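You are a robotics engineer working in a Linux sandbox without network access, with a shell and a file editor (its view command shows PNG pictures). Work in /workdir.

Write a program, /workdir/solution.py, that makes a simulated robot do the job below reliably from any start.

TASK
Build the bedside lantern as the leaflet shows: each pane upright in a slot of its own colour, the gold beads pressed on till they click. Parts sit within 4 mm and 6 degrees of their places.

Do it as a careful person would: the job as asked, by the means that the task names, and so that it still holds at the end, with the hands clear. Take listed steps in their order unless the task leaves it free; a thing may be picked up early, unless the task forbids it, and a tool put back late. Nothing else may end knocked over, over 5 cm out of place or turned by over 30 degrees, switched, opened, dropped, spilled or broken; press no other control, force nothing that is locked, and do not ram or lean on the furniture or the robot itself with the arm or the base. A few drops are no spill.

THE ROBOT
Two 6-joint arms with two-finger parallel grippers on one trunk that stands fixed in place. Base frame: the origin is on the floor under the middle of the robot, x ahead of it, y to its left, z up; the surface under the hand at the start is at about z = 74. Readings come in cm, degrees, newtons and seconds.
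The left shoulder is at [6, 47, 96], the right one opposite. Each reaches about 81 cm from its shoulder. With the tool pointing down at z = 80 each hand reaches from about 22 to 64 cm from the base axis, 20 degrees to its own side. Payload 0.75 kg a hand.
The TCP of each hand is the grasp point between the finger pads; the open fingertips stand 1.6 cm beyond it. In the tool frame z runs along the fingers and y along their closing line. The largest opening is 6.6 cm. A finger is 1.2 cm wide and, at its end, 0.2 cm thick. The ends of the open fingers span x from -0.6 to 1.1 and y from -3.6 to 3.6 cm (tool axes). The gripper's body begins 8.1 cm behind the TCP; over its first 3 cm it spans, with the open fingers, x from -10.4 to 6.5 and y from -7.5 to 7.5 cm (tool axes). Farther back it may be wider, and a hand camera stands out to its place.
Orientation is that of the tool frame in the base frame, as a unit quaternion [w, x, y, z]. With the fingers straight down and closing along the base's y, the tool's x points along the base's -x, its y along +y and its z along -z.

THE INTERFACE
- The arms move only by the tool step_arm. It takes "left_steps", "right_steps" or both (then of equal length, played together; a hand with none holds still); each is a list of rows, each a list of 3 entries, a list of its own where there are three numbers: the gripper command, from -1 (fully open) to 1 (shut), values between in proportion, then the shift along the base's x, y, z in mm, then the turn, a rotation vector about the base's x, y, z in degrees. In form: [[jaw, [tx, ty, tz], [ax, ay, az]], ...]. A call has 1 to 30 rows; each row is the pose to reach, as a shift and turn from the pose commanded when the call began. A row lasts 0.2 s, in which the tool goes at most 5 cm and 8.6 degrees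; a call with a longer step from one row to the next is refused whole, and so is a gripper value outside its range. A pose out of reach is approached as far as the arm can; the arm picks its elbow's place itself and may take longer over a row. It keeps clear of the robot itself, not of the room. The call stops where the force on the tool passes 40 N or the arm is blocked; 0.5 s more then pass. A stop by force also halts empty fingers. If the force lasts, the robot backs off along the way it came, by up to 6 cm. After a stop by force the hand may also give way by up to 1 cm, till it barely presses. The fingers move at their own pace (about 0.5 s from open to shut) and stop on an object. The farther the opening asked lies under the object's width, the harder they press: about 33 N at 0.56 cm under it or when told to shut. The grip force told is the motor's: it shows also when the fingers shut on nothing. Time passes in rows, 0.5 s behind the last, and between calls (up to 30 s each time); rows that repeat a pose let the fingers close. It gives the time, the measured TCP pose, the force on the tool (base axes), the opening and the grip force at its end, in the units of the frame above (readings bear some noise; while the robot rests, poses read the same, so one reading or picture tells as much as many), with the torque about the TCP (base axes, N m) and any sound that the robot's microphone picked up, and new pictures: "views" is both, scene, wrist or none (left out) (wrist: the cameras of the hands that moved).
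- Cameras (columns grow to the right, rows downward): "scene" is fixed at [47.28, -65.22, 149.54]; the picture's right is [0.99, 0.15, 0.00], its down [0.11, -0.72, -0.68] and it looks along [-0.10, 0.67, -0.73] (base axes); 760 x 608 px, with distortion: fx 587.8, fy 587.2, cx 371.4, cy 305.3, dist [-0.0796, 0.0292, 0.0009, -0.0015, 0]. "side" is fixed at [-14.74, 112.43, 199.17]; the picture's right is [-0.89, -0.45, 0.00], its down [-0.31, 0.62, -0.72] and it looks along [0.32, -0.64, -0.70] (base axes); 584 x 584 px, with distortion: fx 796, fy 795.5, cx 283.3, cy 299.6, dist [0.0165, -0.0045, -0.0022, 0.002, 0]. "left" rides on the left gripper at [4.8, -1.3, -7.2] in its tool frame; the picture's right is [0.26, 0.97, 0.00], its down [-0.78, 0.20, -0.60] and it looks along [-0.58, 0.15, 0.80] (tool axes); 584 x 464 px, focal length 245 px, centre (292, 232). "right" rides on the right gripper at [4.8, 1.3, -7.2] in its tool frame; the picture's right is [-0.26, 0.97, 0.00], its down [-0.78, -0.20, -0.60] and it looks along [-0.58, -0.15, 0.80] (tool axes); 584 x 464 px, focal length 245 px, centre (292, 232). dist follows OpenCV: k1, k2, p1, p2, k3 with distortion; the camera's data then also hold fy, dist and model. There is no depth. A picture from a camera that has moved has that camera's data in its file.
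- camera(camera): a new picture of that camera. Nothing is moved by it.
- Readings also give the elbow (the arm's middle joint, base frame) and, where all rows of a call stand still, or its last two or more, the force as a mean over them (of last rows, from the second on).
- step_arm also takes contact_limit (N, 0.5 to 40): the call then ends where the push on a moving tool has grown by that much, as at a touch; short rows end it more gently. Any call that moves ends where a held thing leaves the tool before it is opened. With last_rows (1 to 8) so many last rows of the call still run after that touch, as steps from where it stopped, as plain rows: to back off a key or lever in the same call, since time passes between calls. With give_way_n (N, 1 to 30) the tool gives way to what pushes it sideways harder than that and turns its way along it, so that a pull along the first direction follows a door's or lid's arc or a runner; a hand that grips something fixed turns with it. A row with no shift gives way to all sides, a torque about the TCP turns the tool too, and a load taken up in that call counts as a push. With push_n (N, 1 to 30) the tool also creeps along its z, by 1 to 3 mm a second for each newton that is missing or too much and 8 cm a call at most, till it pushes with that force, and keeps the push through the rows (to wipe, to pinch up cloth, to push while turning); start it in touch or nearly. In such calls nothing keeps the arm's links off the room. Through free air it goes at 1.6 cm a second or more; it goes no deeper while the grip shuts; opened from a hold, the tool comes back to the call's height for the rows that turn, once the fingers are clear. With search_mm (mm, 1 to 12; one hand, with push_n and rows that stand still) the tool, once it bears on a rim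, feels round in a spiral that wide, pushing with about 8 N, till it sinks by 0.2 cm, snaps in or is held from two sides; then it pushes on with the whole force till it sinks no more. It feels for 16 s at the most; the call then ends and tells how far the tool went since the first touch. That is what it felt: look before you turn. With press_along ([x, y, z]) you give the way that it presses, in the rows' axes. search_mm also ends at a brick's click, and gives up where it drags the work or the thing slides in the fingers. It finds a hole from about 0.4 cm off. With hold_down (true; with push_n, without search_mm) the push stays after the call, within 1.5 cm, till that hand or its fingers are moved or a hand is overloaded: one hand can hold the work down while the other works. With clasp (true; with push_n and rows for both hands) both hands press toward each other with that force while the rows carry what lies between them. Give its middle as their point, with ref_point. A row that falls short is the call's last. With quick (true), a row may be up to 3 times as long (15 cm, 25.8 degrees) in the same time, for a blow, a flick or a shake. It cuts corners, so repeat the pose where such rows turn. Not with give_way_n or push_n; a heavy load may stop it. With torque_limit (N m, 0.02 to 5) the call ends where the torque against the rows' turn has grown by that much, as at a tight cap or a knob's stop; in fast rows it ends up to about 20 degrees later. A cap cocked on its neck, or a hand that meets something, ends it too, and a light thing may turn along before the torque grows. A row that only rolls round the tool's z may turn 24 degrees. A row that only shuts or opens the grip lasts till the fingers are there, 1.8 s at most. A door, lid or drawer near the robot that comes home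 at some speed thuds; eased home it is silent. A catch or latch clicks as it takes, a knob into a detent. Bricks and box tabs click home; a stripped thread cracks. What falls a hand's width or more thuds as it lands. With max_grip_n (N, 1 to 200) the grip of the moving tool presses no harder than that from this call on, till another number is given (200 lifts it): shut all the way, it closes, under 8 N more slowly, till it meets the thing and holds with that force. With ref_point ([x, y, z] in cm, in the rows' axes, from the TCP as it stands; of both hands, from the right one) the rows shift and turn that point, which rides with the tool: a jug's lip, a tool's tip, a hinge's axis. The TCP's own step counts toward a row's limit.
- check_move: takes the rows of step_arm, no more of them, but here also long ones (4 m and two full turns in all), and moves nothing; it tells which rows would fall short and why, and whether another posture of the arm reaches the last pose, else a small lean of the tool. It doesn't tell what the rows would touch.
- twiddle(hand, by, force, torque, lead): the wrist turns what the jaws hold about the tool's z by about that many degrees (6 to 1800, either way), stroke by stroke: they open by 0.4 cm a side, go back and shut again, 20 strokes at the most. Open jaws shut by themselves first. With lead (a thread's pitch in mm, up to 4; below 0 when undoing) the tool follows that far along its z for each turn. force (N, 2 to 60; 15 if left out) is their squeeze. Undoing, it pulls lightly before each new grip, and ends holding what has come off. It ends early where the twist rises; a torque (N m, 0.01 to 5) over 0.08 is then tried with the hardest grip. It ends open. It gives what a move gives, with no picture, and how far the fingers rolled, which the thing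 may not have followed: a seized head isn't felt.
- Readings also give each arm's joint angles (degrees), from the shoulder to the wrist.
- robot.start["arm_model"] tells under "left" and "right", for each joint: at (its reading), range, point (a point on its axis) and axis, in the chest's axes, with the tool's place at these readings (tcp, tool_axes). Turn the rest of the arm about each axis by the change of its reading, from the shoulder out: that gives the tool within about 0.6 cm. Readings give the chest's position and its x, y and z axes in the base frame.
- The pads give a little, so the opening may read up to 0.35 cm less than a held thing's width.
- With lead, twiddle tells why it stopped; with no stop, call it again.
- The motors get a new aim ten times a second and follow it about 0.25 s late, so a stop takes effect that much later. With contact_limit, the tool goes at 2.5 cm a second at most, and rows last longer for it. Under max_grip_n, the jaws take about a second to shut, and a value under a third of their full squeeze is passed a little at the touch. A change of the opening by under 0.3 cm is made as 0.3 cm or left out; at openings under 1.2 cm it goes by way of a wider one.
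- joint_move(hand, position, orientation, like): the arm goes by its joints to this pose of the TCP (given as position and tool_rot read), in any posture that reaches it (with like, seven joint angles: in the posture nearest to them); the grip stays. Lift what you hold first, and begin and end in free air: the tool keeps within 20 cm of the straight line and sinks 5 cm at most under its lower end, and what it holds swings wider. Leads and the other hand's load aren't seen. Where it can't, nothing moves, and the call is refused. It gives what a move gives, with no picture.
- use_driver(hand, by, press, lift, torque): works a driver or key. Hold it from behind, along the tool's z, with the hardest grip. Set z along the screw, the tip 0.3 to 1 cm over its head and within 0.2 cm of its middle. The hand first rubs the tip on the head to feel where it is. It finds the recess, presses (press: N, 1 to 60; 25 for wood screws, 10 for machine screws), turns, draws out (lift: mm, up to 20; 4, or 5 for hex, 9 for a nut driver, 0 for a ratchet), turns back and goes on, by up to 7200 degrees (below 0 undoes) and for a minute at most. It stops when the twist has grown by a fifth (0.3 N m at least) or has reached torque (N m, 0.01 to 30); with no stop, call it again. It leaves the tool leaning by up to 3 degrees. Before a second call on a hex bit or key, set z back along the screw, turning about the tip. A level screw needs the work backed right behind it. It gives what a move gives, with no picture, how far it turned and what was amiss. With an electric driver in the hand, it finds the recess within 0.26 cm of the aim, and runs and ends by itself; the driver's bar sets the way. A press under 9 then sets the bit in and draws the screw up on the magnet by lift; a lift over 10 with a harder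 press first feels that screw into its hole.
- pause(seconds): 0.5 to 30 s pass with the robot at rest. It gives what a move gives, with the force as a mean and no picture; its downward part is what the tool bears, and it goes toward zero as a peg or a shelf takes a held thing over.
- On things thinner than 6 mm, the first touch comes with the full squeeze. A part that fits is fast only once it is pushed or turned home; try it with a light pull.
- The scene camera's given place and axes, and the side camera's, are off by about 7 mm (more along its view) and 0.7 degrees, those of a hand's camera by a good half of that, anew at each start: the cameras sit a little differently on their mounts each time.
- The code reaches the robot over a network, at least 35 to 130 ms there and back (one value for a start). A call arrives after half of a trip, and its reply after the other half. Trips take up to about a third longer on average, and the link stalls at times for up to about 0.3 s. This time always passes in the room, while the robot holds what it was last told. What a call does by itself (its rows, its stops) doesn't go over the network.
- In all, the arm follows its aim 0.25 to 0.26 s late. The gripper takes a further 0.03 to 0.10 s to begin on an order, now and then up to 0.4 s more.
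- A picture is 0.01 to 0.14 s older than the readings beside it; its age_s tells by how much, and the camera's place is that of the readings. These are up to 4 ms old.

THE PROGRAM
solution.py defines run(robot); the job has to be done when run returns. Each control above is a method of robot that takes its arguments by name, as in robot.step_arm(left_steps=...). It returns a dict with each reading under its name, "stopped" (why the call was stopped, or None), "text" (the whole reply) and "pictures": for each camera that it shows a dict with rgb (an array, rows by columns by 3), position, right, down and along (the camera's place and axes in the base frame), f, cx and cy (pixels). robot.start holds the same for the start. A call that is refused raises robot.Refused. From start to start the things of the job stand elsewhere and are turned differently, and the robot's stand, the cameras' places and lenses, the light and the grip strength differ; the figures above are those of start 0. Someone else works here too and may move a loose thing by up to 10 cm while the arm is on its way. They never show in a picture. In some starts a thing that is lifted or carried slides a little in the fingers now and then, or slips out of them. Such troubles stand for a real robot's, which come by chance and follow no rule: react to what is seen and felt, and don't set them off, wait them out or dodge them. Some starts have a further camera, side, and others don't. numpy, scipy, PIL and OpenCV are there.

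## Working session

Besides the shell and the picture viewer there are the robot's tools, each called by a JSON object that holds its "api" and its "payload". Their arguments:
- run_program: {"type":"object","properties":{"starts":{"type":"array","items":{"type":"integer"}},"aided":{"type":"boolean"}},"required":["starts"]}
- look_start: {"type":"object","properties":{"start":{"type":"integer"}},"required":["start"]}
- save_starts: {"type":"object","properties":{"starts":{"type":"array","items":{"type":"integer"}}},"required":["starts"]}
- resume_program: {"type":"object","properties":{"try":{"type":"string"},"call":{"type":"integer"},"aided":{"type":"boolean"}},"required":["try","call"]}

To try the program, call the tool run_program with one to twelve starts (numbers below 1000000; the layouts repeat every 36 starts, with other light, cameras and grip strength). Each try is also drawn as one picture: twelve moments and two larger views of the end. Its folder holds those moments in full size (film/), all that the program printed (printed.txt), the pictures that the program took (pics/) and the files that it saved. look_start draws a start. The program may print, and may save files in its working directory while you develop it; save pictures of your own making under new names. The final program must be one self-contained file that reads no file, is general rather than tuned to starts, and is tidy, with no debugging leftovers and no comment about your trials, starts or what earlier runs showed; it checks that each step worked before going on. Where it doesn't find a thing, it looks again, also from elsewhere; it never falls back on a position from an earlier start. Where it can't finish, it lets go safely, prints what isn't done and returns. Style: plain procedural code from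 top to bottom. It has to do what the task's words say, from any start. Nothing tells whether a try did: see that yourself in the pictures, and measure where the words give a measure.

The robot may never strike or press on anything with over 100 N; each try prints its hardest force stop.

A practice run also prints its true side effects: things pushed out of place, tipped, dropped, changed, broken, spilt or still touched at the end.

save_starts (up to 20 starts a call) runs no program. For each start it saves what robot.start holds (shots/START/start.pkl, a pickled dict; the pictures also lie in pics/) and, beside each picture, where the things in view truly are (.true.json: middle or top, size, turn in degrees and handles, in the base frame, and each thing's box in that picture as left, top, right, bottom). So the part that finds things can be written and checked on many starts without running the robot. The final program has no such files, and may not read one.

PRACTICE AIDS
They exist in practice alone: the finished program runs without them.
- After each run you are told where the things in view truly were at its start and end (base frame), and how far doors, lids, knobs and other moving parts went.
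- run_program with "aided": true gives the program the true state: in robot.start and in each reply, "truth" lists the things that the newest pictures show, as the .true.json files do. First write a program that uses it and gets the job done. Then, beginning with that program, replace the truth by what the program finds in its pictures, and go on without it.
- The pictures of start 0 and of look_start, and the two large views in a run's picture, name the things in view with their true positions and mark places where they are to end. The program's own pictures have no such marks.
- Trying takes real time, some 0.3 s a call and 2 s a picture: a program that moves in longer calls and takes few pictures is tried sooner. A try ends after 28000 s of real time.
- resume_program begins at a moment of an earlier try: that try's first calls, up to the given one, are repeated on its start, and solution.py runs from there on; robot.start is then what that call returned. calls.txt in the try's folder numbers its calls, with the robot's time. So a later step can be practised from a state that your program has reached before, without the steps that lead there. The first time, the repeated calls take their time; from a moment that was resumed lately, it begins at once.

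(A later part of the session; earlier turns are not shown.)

```bash
cd /workdir && cat src/a_base.py src/c_edges.py hooks.py; cat ed.py exp.py head.py resume.py; cat vl.py | head -60
```

```text
"""Builds the bedside lantern: candle, six panes, six posts, roof, six beads.

The program keeps a model of the kit and of its own arms, matches the model's edges to every picture it takes, and
plans each grip and each path in that model. Lengths are in cm, angles in degrees.
"""
import cv2
import numpy as np
from scipy.spatial import ConvexHull, cKDTree
from scipy.spatial.transform import Rotation

cv2.setNumThreads(1)

# ---------------------------------------------------------------- poses (4 x 4 matrices, or stacks of them)

UP = np.array([0.0, 0.0, 1.0])


def unit(v):
    return v / np.maximum(np.linalg.norm(v, axis=-1, keepdims=True), 1e-9)


def pose(axes, origin):
    T = np.zeros(np.broadcast_shapes(np.shape(axes)[:-2], np.shape(origin)[:-1]) + (4, 4))
    T[..., :3, :3], T[..., :3, 3], T[..., 3, 3] = axes, origin, 1
    return T


def shift(x, y=None, z=0.0):
    return pose(np.eye(3), x if y is None else np.stack(np.broadcast_arrays(x, y, z), axis=-1))


def turn(axis, degrees):
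    i, j = {"x": (1, 2), "y": (2, 0), "z": (0, 1)}[axis]
    T = shift(np.zeros(np.shape(degrees) + (3,)))
    T[..., i, i] = T[..., j, j] = np.cos(np.radians(degrees))
    T[..., j, i] = np.sin(np.radians(degrees))
    T[..., i, j] = -T[..., j, i]
    return T


def inverse(T):
    return pose(T[..., :3, :3].swapaxes(-1, -2), -(T[..., None, :3, 3] @ T[..., :3, :3])[..., 0, :])


def apply(T, points):
    origin = T[..., :3, 3] if np.ndim(points) == 1 else T[..., None, :3, 3]
    return np.asarray(points, float) @ T[..., :3, :3].swapaxes(-1, -2) + origin


def twist(v):
    """Pose from a shift and a rotation vector."""
    v = np.array(v, float)
    return pose(Rotation.from_rotvec(v[..., 3:], degrees=True).as_matrix(), v[..., :3])


def untwist(T):
    return np.concatenate([T[..., :3, 3], Rotation.from_matrix(T[..., :3, :3]).as_rotvec(degrees=True)], axis=-1)


def carry_over(T):
    """Matrix that takes a small twist in the frame T to the same motion in T's parent frame."""
    axes = T[:3, :3]
    return np.block([[axes, np.radians(np.cross(T[:3, 3], axes.T).T)], [np.zeros((3, 3)), axes]])


def heading(v):
    return np.degrees(np.arctan2(v[..., 1], v[..., 0]))


def wrap(degrees, period=360.0):
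    return (degrees + period / 2) % period - period / 2


def angle_between(a, b):
    return np.degrees(np.arccos(np.clip(unit(a) @ unit(b), -1, 1)))


# ---------------------------------------------------------------- edges in pictures

def tint(rgb):
    """Colours as (brightness, redness, blueness) on a log scale, so that differences do not depend on the light."""
    v = np.log(np.asarray(rgb, np.float32) + 14)
    return np.stack([0.45 * v[..., 1], v[..., 0] - v[..., 1], v[..., 2] - v[..., 1]], axis=-1)


def prepare(picture):
    """A picture without lens distortion, with its pinhole data and its camera's stated pose."""
    rgb, f, centre = picture["rgb"], picture["f"], np.array([picture["cx"], picture["cy"]])
    if "dist" in picture:
        lens = np.array([[f, 0, centre[0]], [0, picture.get("fy", f), centre[1]], [0, 0, 1]])
        pinhole = np.array([[f, 0, centre[0]], [0, f, centre[1]], [0, 0, 1]])
        rgb = cv2.undistort(rgb, lens, np.array(picture["dist"], float), None, pinhole)
    rgb = cv2.GaussianBlur(rgb.astype(np.float32), (0, 0), 0.55)
    axes = Rotation.from_matrix(np.array([picture["right"], picture["down"], picture["along"]]).T).as_matrix()
    return {"rgb": rgb, "tint": tint(rgb), "f": f, "centre": centre - 0.5, "size": np.array(rgb.shape[1::-1]),
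            "stated": pose(axes, picture["position"])}


def project(view, camera, points):
    p = apply(inverse(camera), points)
    return view["centre"] + view["f"] * p[..., :2] / np.maximum(p[..., 2:], 0.05), p[..., 2]


def rays_through(view, camera, pixels):
    flat = (pixels - view["centre"]) / view["f"]
    return unit(np.c_[flat, np.ones(len(flat))] @ camera[:3, :3].T)


def in_picture(view, pixels, border=3):
    return np.all((pixels > border) & (pixels < view["size"] - 1 - border), axis=-1)


def look_up(image, pixels):
    flat = np.ascontiguousarray(pixels.reshape(len(pixels), -1, 2), np.float32)
    return cv2.remap(image, flat, None, cv2.INTER_LINEAR, borderMode=cv2.BORDER_REPLICATE).reshape(*pixels.shape[:-1], -1)


def edge_samples(view, camera, bodies, wanted, spacing=4.0, most=400):
    """Points on the visible edges of the wanted bodies, each with the colours expected on its two sides."""
    eye, found = camera[:3, 3], []
    for b in wanted:
        body, T = bodies[b]
        facing = body["sides"] @ np.r_[apply(inverse(T), eye), 1] > 0
        edge = np.flatnonzero(np.where(body["sharp"], facing.any(1), facing[:, 0] != facing[:, 1]))
        a, z = apply(T, body["points"])[body["ends"][edge].T]
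        count = np.ceil(np.linalg.norm(z - a, axis=1) / 0.15).astype(int)
        i = np.repeat(np.arange(len(edge)), count)
        along = (np.arange(len(i)) - np.repeat(np.cumsum(count) - count, count) + 0.5) / count[i]
        step = ((z - a) / count[:, None])[i]
        points = a[i] + (z - a)[i] * along[:, None]
        pixels, depth = project(view, camera, points)
        tangent = (project(view, camera, points + 0.01 * step)[0] - pixels) * 100
        length = np.cumsum(np.linalg.norm(tangent, axis=1) * (in_picture(view, pixels) & (depth > 2)))
        if len(length) and length[-1] > 0:
            k = np.flatnonzero(np.diff(np.floor(length / max(spacing, length[-1] / most)), prepend=0))
            found.append((np.full(len(k), b), body["owner"][edge[i[k]]], edge[i[k]], along[k], points[k], step[k],
                          pixels[k], unit(tangent[k, ::-1] * [1, -1])))
    if not sum(len(f[0]) for f in found):
        return None
    s = dict(zip(("body", "part", "edge", "along", "point", "step", "pixel", "normal"), map(np.concatenate, zip(*found))))
    beside = np.concatenate([s["pixel"] - 0.9 * s["normal"], s["pixel"] + 0.9 * s["normal"]])
    distance, which, part, colour = (v.reshape(2, len(s["body"]), -1) for v in
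                                     cast(bodies, eye, rays_through(view, camera, beside)))
    own = (which[..., 0] == s["body"]) & (part[..., 0] == s["part"])
    clear = own | (distance[..., 0] > np.linalg.norm(s["point"] - eye, axis=1) - 0.4)
    s["contrast"] = tint(colour[1]) - tint(colour[0])
    s["inner"] = np.where(own[0], -1.0, 1.0)
    s["colour"] = tint(np.where(own[0][:, None], colour[0], colour[1]))
    keep = own.any(0) & clear.all(0) & (np.linalg.norm(s["contrast"], axis=1) > 0.1)
    return {key: v[keep] for key, v in s.items()} if keep.sum() > 3 else None


def likeness(seen, expected):
    """0 to 1: how much a change of colour across an edge is like the expected one."""
    size, due = np.linalg.norm(seen, axis=-1), np.linalg.norm(expected, axis=-1)
    cos = np.maximum(np.sum(seen * expected, axis=-1) / (size * due + 1e-6), 0)
    return cos ** 2 * np.minimum(size / (0.06 + 0.35 * due), 1) ** 2


def edge_candidates(view, s, reach):
    """For each sample, the offsets (pixels along its normal) of the picture's edges nearby, and their likeness."""
    d = np.arange(-reach - 1.5, reach + 1.6, 0.5)
    line = s["pixel"][:, None] + d[None, :, None] * s["normal"][:, None]
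    aside = 0.8 * s["normal"][:, None, ::-1] * [1, -1]
    rgb = (look_up(view["rgb"], line + aside) + look_up(view["rgb"], line - aside)) / 2
    slope = np.linalg.norm(rgb[:, 2:] - rgb[:, :-2], axis=2)
    before, peak, after = slope[:, 1:-3], slope[:, 2:-2], slope[:, 3:-1]
    colours = tint(rgb)
    weight = likeness(colours[:, 6:] - colours[:, :-6], s["contrast"][:, None]) * (peak >= before) * (peak > after)
    weight *= in_picture(view, line[:, 3:-3], 1)
    offset = d[3:-3] + np.clip(0.25 * (after - before) / (2 * peak - before - after + 1e-6), -0.25, 0.25)
    best = np.argsort(-weight, axis=1)[:, :6]
    return np.take_along_axis(offset, best, 1), np.take_along_axis(weight, best, 1)


def edge_scores(view, s, pixels, normals, width):
    """Mean likeness of the picture's edges to the samples, for many trial placings (first axis) of them."""
    key = ("smooth", width)
    if key not in view:
        view[key] = cv2.GaussianBlur(view["tint"], (0, 0), 0.5 * width)
    seen = look_up(view[key], pixels + width * normals) - look_up(view[key], pixels - width * normals)
    return np.mean(likeness(seen, s["contrast"]) * in_picture(view, pixels), axis=1)


# ---- development hooks (never in the final file)
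import pickle as _pk, time as _tm, os as _os
_D = {'w': None, 'log': [], 'n': 0, 'calls': 0, 't0': _tm.process_time(), 'time': 0, 'truth': None}
np.set_printoptions(linewidth=250, suppress=True, precision=2)
import builtins as _bi
def print(*a):
    if _D.get('dry'): return _bi.print(*a)
    _os.makedirs('dbg', exist_ok=True)
    with open('dbg/log.txt', 'a') as f: _bi.print(*a, file=f)
    if str(a[0]).startswith(('Not done', 'The lantern', 'END')): _bi.print(*a)
_ALL = [RING] + SLOTS + SOCKETS + [TOP] + PINS + STANDS['post'] + STANDS['pane']
def _pname(p):
    for k, q in enumerate(_ALL):
        if q is p: return (['ring'] + ['slot%d' % i for i in range(6)] + ['socket%d' % i for i in range(6)] + ['top'] + ['pin%d' % i for i in range(6)] + ['stand%d' % (i % 6) for i in range(12)])[k]
    return None if p is None else 'spare%s' % p['pose'][:3, 3].round(0)
def _snap(w):
    fr = {k: dict(f, seat=next((i for i, q in enumerate(_ALL) if q is f.get('seat')), f.get('seat'))) for k, f in w['frames'].items()}
    return {**{k: v for k, v in w.items() if k not in ('robot', 'frames')}, 'frames': fr, 'order': []}
def _unsnap(s, robot=None):
    for f in s['frames'].values():
        for k, v in dict(fast=True, seat=None, sightings=0, misses=0, evidence=0, inspections=0, mendings=0, clicked=False, shunned=0).items(): f.setdefault(k, v)
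        if isinstance(f.get('seat'), int): f['seat'] = _ALL[f['seat']]
    s['robot'] = robot; s['order'] = []; s.setdefault('judged', np.zeros(3))
    for h in HANDS:
        s[h].setdefault('clicked', False)
        if 'goal' in s[h]: s[h]['goal'] = (next((q for q in _ALL if q['parent'] == s[h]['goal'][0]['parent'] and np.allclose(q['pose'], s[h]['goal'][0]['pose'])), s[h]['goal'][0]), s[h]['goal'][1])
    return s
class _Spy:
    def __init__(s, r): s.r = r; s.start = r.start; s.Refused = r.Refused
    def __getattr__(s, k):
        def f(**a):
            if _D['calls'] > _D.get('limit', 2500): _pk.dump(_D['log'], open('dbg/moves.pkl', 'wb')); raise KeyError('dev stop')
            _D['calls'] += 1; o = getattr(s.r, k)(**a); _D['time'] = o.get('time_s', _D['time'])
            if o.get('truth'): _D['truth'] = o['truth']; _D['seen'] = o['truth'] + [t for t in _D.get('seen', []) if all(np.linalg.norm(np.subtract(t['centre'], u['centre'])) > 1.5 for u in o['truth'])]
            if k == 'camera': _D['pic'] = {x: y for x, y in o['pictures'][a['camera']].items() if x != 'rgb'}
            extra = [l for l in o['text'].split('\n') if l and not l.startswith(('left', 'right', 'chest', 'time_s'))] if k != 'camera' else []
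            if extra: print('   #%d %s: %s' % (_D['calls'], k, ' | '.join(extra)[:400]))
            return o
        return f
def DEBUG(tag, *a):
    w = _D['w']; c = '#%d' % _D['calls']
    if tag == 'world':
        _D['w'] = a[0]; a[0]['robot'] = _Spy(a[0]['robot']); _os.makedirs('dbg', exist_ok=True)
    elif tag == 'play':
        _D['log'].append((_D['calls'], a[0], np.array(a[1]), w[a[0]]['joints'].copy(), w[a[0]]['force'], w[a[0]]['gap'], _D.get('ctx')))
    elif tag == 'look':
        if not _D.get('dry'): _pk.dump((_snap(w), _D['pic'], a[0]['camera'], list(a[1])), open('dbg/look%04d.pkl' % _D['calls'], 'wb'))
        _D['before'] = {k: placed(w, k) for k in things(w)}; _D['cam'] = placed(w, a[0]['camera'])
    elif tag == 'looked':
        f = a[1]; held = [w[h]['holds'] for h in HANDS if w[h]['holds']]; o = ''
        for k in held:
            h = w['frames'][k]['parent']
            o += ' %s %.2f/%d d%s sd %.2f' % (k, *f.get(k, (0, 0)), (inverse(placed(w, 'plinth')) @ placed(w, k))[:3, 3] - (inverse(_D['before']['plinth']) @ _D['before'][k])[:3, 3], doubt_between(w, k, 'plinth', placed(w, k)[:3, 3]))
        print('  %s look %s n%d mean %.2f%s%s' % (c, a[0]['camera'][:5], len(f), np.mean([x[0] for x in f.values()] or 0), o, ''.join(' LOW %s %.2f/%d' % (k, *x) for k, x in f.items() if x[0] < .38 and x[1] >= 12)))
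    elif tag == 'step':
        print('%s t=%.0f cpu=%.0f STEP %s %s' % (c, _D['time'], _tm.process_time() - _D['t0'], a[0], _pname(a[1])))
        if not _D.get('dry') and not missing(w, 'plinth'):
            o = ''
            for sl in SLOTS:
                k = occupant(w, sl); c0 = apply(seat_pose(w, sl), (0, 0, 5.8))
                tt = [t['tilt'] for t in _D.get('seen', []) if 'pane' in t['name'] and np.linalg.norm(c0 - t['centre']) < 2.5]
                o += '     . ' if k is None else ' %4.1f/%s' % (np.degrees((inverse(seat_pose(w, sl)) @ placed(w, k))[0, 2]), tt[0] if tt else '?')
            if o.strip(' .'): print('   leans t=%4.0f' % _D['time'], o)
        if not _D.get('dry'): _pk.dump(_snap(w), open('dbg/step%04d.pkl' % _D['calls'], 'wb')); _pk.dump(_D['log'], open('dbg/moves.pkl', 'wb'))
    elif tag == 'plan':
        g = a[3]
        if isinstance(g, dict): print(' plan %s cost %.2f %s width %.2f tilt %.0f -> %s' % (a[0], a[1], a[2], g['width'], np.degrees(np.arctan2(-g['tools'][0][2, 0], -g['tools'][0][2, 2])), _pname(a[4])))
        else: print(' no plan')
    elif tag == 'end': _pk.dump(_D['log'], open('dbg/moves.pkl', 'wb')); _pk.dump(_snap(w), open('dbg/end.pkl', 'wb')); print('END t=%.0f cpu=%.0f calls=%d' % (_D['time'], _tm.process_time() - _D['t0'], _D['calls']))
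    elif tag == 'rescue': print(' rescue %s later %.1f now %.1f way %.1f' % a)
    elif tag == 'drag': print(' drag', np.array(a[0]), *a[1:])
    elif tag == 'settle': print('    settle', a[1])
    elif tag == 'lower': print('   %s lower %.2f miss %s F %s' % (c, a[1], a[2], w[a[0]]['force']))
    elif tag == 'press': print('   %s press %.0f at %s F %s' % (c, a[1], a[2], w[a[0]]['force']))
    elif tag == 'put': print(' put', a[0], untwist(twist(w['error'][w['frames'][a[0]]['slot']])), 'plinth', untwist(inverse(placed(w, 'board')) @ placed(w, 'plinth')))
    elif tag == 'ends': print('    ends', a[0], a[1][:5], np.array(a[2]).ravel(), '%.1f' % a[3])
    else: print('    found?', tag, a[0][:5], '%.2f %.2f/%d' % a[1:4], a[4])
def doubt_between(world, name, other, point):
    """Largest spread of a point that rides with one frame, as seen from another."""
    J = np.c_[np.eye(3), np.radians(np.cross(point, np.eye(3)))] @ (motion(world, name) - motion(world, other))
    return np.sqrt(np.linalg.eigvalsh(J[:2] @ world["cov"] @ J[:2].T)[-1])


def sub(f,a,b,n=1):
    f='/workdir/src/'+f if '/' not in f else f
    s=open(f).read(); assert s.count(a)>=1,(f,a); assert n==0 or s.count(a)==1,('many',f,a); open(f,'w').write(s.replace(a,b))
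def put_def(f,name,text):
    """replace top-level def"""
    import re
    f='/workdir/src/'+f; s=open(f).read(); m=re.search(r'^def %s\(.*?(?=^\S|\Z)'%name,s,re.S|re.M); assert m,name
    tail=m.group(0)[len(m.group(0).rstrip('\n')):]
    open(f,'w').write(s[:m.start()]+(text.strip('\n')+tail if text.strip() else '')+s[m.end():])
# python3 exp.py RUN STEPCALL CALL body.py : solution.py that restores the model of a look/step pickle and runs body's run(robot)
import sys,base64,zlib,os,pickle,glob
run,pk,call,body=sys.argv[1:5]
o=pickle.load(open(f'runs/{run}/dbg/{pk}.pkl','rb')); o=o[0] if isinstance(o,tuple) else o
m=[x for x in pickle.load(open(f'runs/{run}/dbg/moves.pkl','rb'))]
o['moves']=[x for x in m if int(call)-3<=x[0]<=int(call)+12]
for h in('left','right'):
    l=[x for x in m if x[0]<=int(call) and x[1]==h]; o[h]['last']=l[-1][2][-1]
b=base64.b64encode(zlib.compress(pickle.dumps(o))).decode()
open('x.py','w').write(f'''
import base64,zlib
def load(robot):
    w=_unsnap(_pk.loads(zlib.decompress(base64.b64decode("{b}"))),robot); DEBUG("world",w); _D['calls']={call}
    return w
def tell(w,cam,names,tag=''):
    o=w['robot'].camera(camera=cam)
    _bi.print(tag,' '.join('%s %s t%s'%(t['name'].replace('lantern ','').replace('electric ',''),t['centre'],t.get('tilt')) for t in o['truth'] if any(n in t['name'] for n in names) and t['centre'][2]!=80.4))
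'''+open(body).read())
os.system('./build.sh x.py')
def begin(robot,h,cam):
    w=load(robot); take_readings(w,robot.start); w[h]['command']=chain(w[h]['last'])[6]; w[h]['jaw']=1.0
    def t(tag=''):
        o=w['robot'].camera(camera=cam)
        _bi.print(tag,' '.join('%s%s'%(x['name'][0],x.get('tilt')) for x in sorted(o['truth'],key=lambda x:x['centre']) if 'pane' in x['name'] and x['centre'][2]!=80.4),[x['centre'] for x in o['truth'] if 'plinth' in x['name']], w[h]['force'], w[h]['gap'], (w[h]['read'][:3,3]+SHOULDER[h]))
    return w,t
def again(w,h,c): play(w,h,list([x for x in w['moves'] if x[0]==c][0][2]))
def state(w,cam):
    fits=look(w,cam); tr=_D['truth']; c=placed(w,'plinth')[:3,3]
    near=lambda n:sorted([x for x in tr if n in x['name'] and np.linalg.norm((x['centre']-c)[:2])<10],key=lambda x:(heading(x['centre']-c)+15)%360)
    return {n:{int((heading(x['centre']-c)+15)%360//30)*(n in('post','pane')):x for x in near(n)} for n in('post','pane','candle','plinth')}
def kick(a,b,skip):
    key=[k for k in a['plinth'][0] if 'turn' in k or 'yaw' in k][0]
    y=[abs(wrap(a[n][k][key]-b[n][k][key])) for n in('post','candle') for k in a[n] if k in b[n] and (n,k)!=('post',skip)]
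    t=sum(abs(a['pane'][k]['tilt']-b['pane'][k]['tilt'])>2 for k in a['pane'] if k in b['pane'])
    return '%d/%d'%(sum(y),t)
def hold(w,h,rows,**k):
    r=w['robot'].step_arm(**{h+'_steps':[[j,[0,0,0],[0,0,0]] for j in rows]},**k); take_readings(w,r); w[h]['jaw']=rows[-1]
def cycles(robot,h,k0,styles,n):
    cam=OTHER[h]
    w,t=begin(robot,h,cam); name=w[h]['holds']; place=w[h]['place']=SOCKETS[k0]; grip=w[h]['grip']
    rel=relative(w,h,name); rng=np.random.default_rng(0); tn=w[h]['turn']
    at=lambda z,r=(0,0):shift(r[0],r[1],z)@seat_pose(w,place)@tn@rel
    skip=int((heading(seat_pose(w,place)[:3,3]-placed(w,'plinth')[:3,3])+15)%360//30)
    a=state(w,cam); res={}
    for k in range(n):
        style=styles[k%len(styles)]
        z=float(style.split(':')[1])
        glide(w,h,at(max(z,.4)),.4); glide(w,h,at(z,rng.normal(size=2)*.05),.4)
        if 'soft' in style: hold(w,h,[1.]*4,max_grip_n=3)
        T0=w[h]['read'].copy(); g=''
        if 'step' in style:
            set_fingers(w,h,1.25); g=' g%.1f'%w[h]['gap']
        set_fingers(w,h,6.6 if 'full' in style else 2.47); w[h]['holds']=None
        if 'soft' in style: hold(w,h,[w[h]['jaw']],max_grip_n=200)
        set_frame(w,name,'plinth',place['pose']@tn,spread(.03,.3)); allow_slip(w,'plinth',.1)
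        b=state(w,cam); res.setdefault(style,[]).append(kick(a,b,skip)+('(%.2f)'%(inverse(T0)@w[h]['read'])[1,3]).replace('0.','.')); a=b
        glide(w,h,at(0),.4); settle(w,h,at(0),np.array([.3,0,1.]),.1); set_fingers(w,h,0)
        if not .3<w[h]['gap']<.9: _bi.print('gap',w[h]['gap']); break
        set_frame(w,name,h,inverse(rel),spread(.1,1.)); w[h]['holds']=name
    for s in res: _bi.print(s,*[x[3:] if x.startswith('0/0') else x for x in res[s]])
def cycles2(robot,h,k0,release,n,force=None,seed=0):
    cam=OTHER[h]
    w,t=begin(robot,h,cam); name=w[h]['holds']; place=w[h]['place']=SOCKETS[k0]
    rel=relative(w,h,name); rng=np.random.default_rng(seed); tn=w[h]['turn']
    at=lambda z,r=(0,0):shift(r[0],r[1],z)@seat_pose(w,place)@tn@rel
    skip=int((heading(seat_pose(w,place)[:3,3]-placed(w,'plinth')[:3,3])+15)%360//30)
    a=state(w,cam); res=[]; bad=0
    if force: hold(w,h,[1.]*4,max_grip_n=force)
    for k in range(n):
        glide(w,h,at(1.0,rng.normal(size=2)*.05),.4); release(w,h,at,rng)
        T0=w[h]['read'].copy(); g=w[h]['gap']; set_fingers(w,h,2.47); w[h]['holds']=None
        set_frame(w,name,'plinth',place['pose']@tn,spread(.03,.3)); allow_slip(w,'plinth',.05)
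        b=state(w,cam); x=kick(a,b,skip); out=len(a['pane'])-len(b['pane']); spin=abs(wrap(a['post'][skip]['yaw']-b['post'][skip]['yaw'])) if skip in b['post'] and skip in a['post'] else -1
        res.append('%d'%spin+('' if x in('0/0','1/0') and not out else '[%s/%d]'%(x,out))); bad+=res[-1][-1]==']'; a=b
        if bad>3: break
        glide(w,h,at(0),.4); settle(w,h,at(0),np.array([.3,0,1.]),.1); set_fingers(w,h,0)
        if force: hold(w,h,[1.]*3)
        if not .3<w[h]['gap']<.9: _bi.print('gap',w[h]['gap']); break
        set_frame(w,name,h,inverse(rel),spread(.1,1.)); w[h]['holds']=name
    _bi.print(len(res),'gap',g,':',*res)
# python3 resume.py RUN CALL [limit] : builds solution.py that goes on from dbg/step<CALL>.pkl
import sys,base64,zlib,os
run,call=sys.argv[1],int(sys.argv[2])
b=base64.b64encode(zlib.compress(open(f'runs/{run}/dbg/step{call:04d}.pkl','rb').read())).decode()
open('x.py','w').write(f'''
import base64,zlib
_D['calls']={call}; _D['limit']={int(sys.argv[3]) if len(sys.argv)>3 else 2500}
def new_world(robot): return _unsnap(_pk.loads(zlib.decompress(base64.b64decode("{b}"))),robot)
def survey(world): pass
def find_board(world): return True
''')
os.system('./build.sh x.py')
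# python3 vl.py RUN CALL... : replays study() on these looks and draws overlays (option -z name: zoom on thing; -n no overlay)
from lib import *
import lib
exec(open('hooks.py').read().split('def DEBUG')[0],lib.__dict__); lib._D['dry']=True
def load_look(run,c):
    d=glob.glob(f'/workdir/runs/{run}*')[0]
    s,pic,cam,unsure=pickle.load(open(f'{d}/dbg/look{c:04d}.pkl','rb')); w=lib._unsnap(s)
    num=lambda x:int(os.path.basename(x).split('_')[0])
    pics=sorted([x for x in glob.glob(f'{d}/pics/*.png') if num(x)>0],key=num)
    L=[int(l.split()[0]) for l in open(f'{d}/calls.txt') if l.split()[-1]=='camera']; f=[pics[L.index(c)-len(L)]]; assert cam.split()[0] in f[0]
    pic=dict(pic,rgb=cv2.imread(f[0])[...,::-1]); v=prepare(pic); v['camera']=cam
    return w,v,unsure
if __name__=='__main__':
    a=sys.argv[1:]; z=None; sc=1.0
    if '-z' in a: i=a.index('-z'); z=a[i+1]; del a[i:i+2]
    if '-s' in a: i=a.index('-s'); sc=float(a[i+1]); del a[i:i+2]
    plain='-n' in a; a=[x for x in a if x!='-n']
    ims=[]
    for c in a[1:]:
        plain=c.endswith('n'); c=c.rstrip('n'); w,v,unsure=load_look(a[0],int(c)); f=study(w,v,unsure); print(c,v['camera'],fs(f))
        k=3 if z else sc
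        im=overlay(w,v,k,['board'][:0] or None) if not plain else None
        if plain:
            im=cv2.resize(np.clip(255*(v['rgb']/255)**.8,0,255).astype(np.uint8)[...,::-1],None,fx=k,fy=k,interpolation=cv2.INTER_CUBIC)
            if v['camera'][0] in 'lr': im=im[::-1,::-1].copy()
        if z:
            p=project(v,placed(w,v['camera']),apply(placed(w,z),middle_of(w,z)))[0]*k
            if v['camera'][0] in 'lr': p=np.array(im.shape[1::-1])-p
            R=int(300*sc); im=np.pad(im,((2*R,2*R),(2*R,2*R),(0,0))); x,y=(np.clip(p,-R,np.array(im.shape[1::-1])-3*R)+2*R).astype(int); im=im[y-R:y+R,x-R:x+R].copy()
        cv2.putText(im,c,(4,16),0,.6,(255,255,255),2); ims.append(im)
    grid(ims,min(len(ims),2 if ims[0].shape[1]>500 else 3))
```

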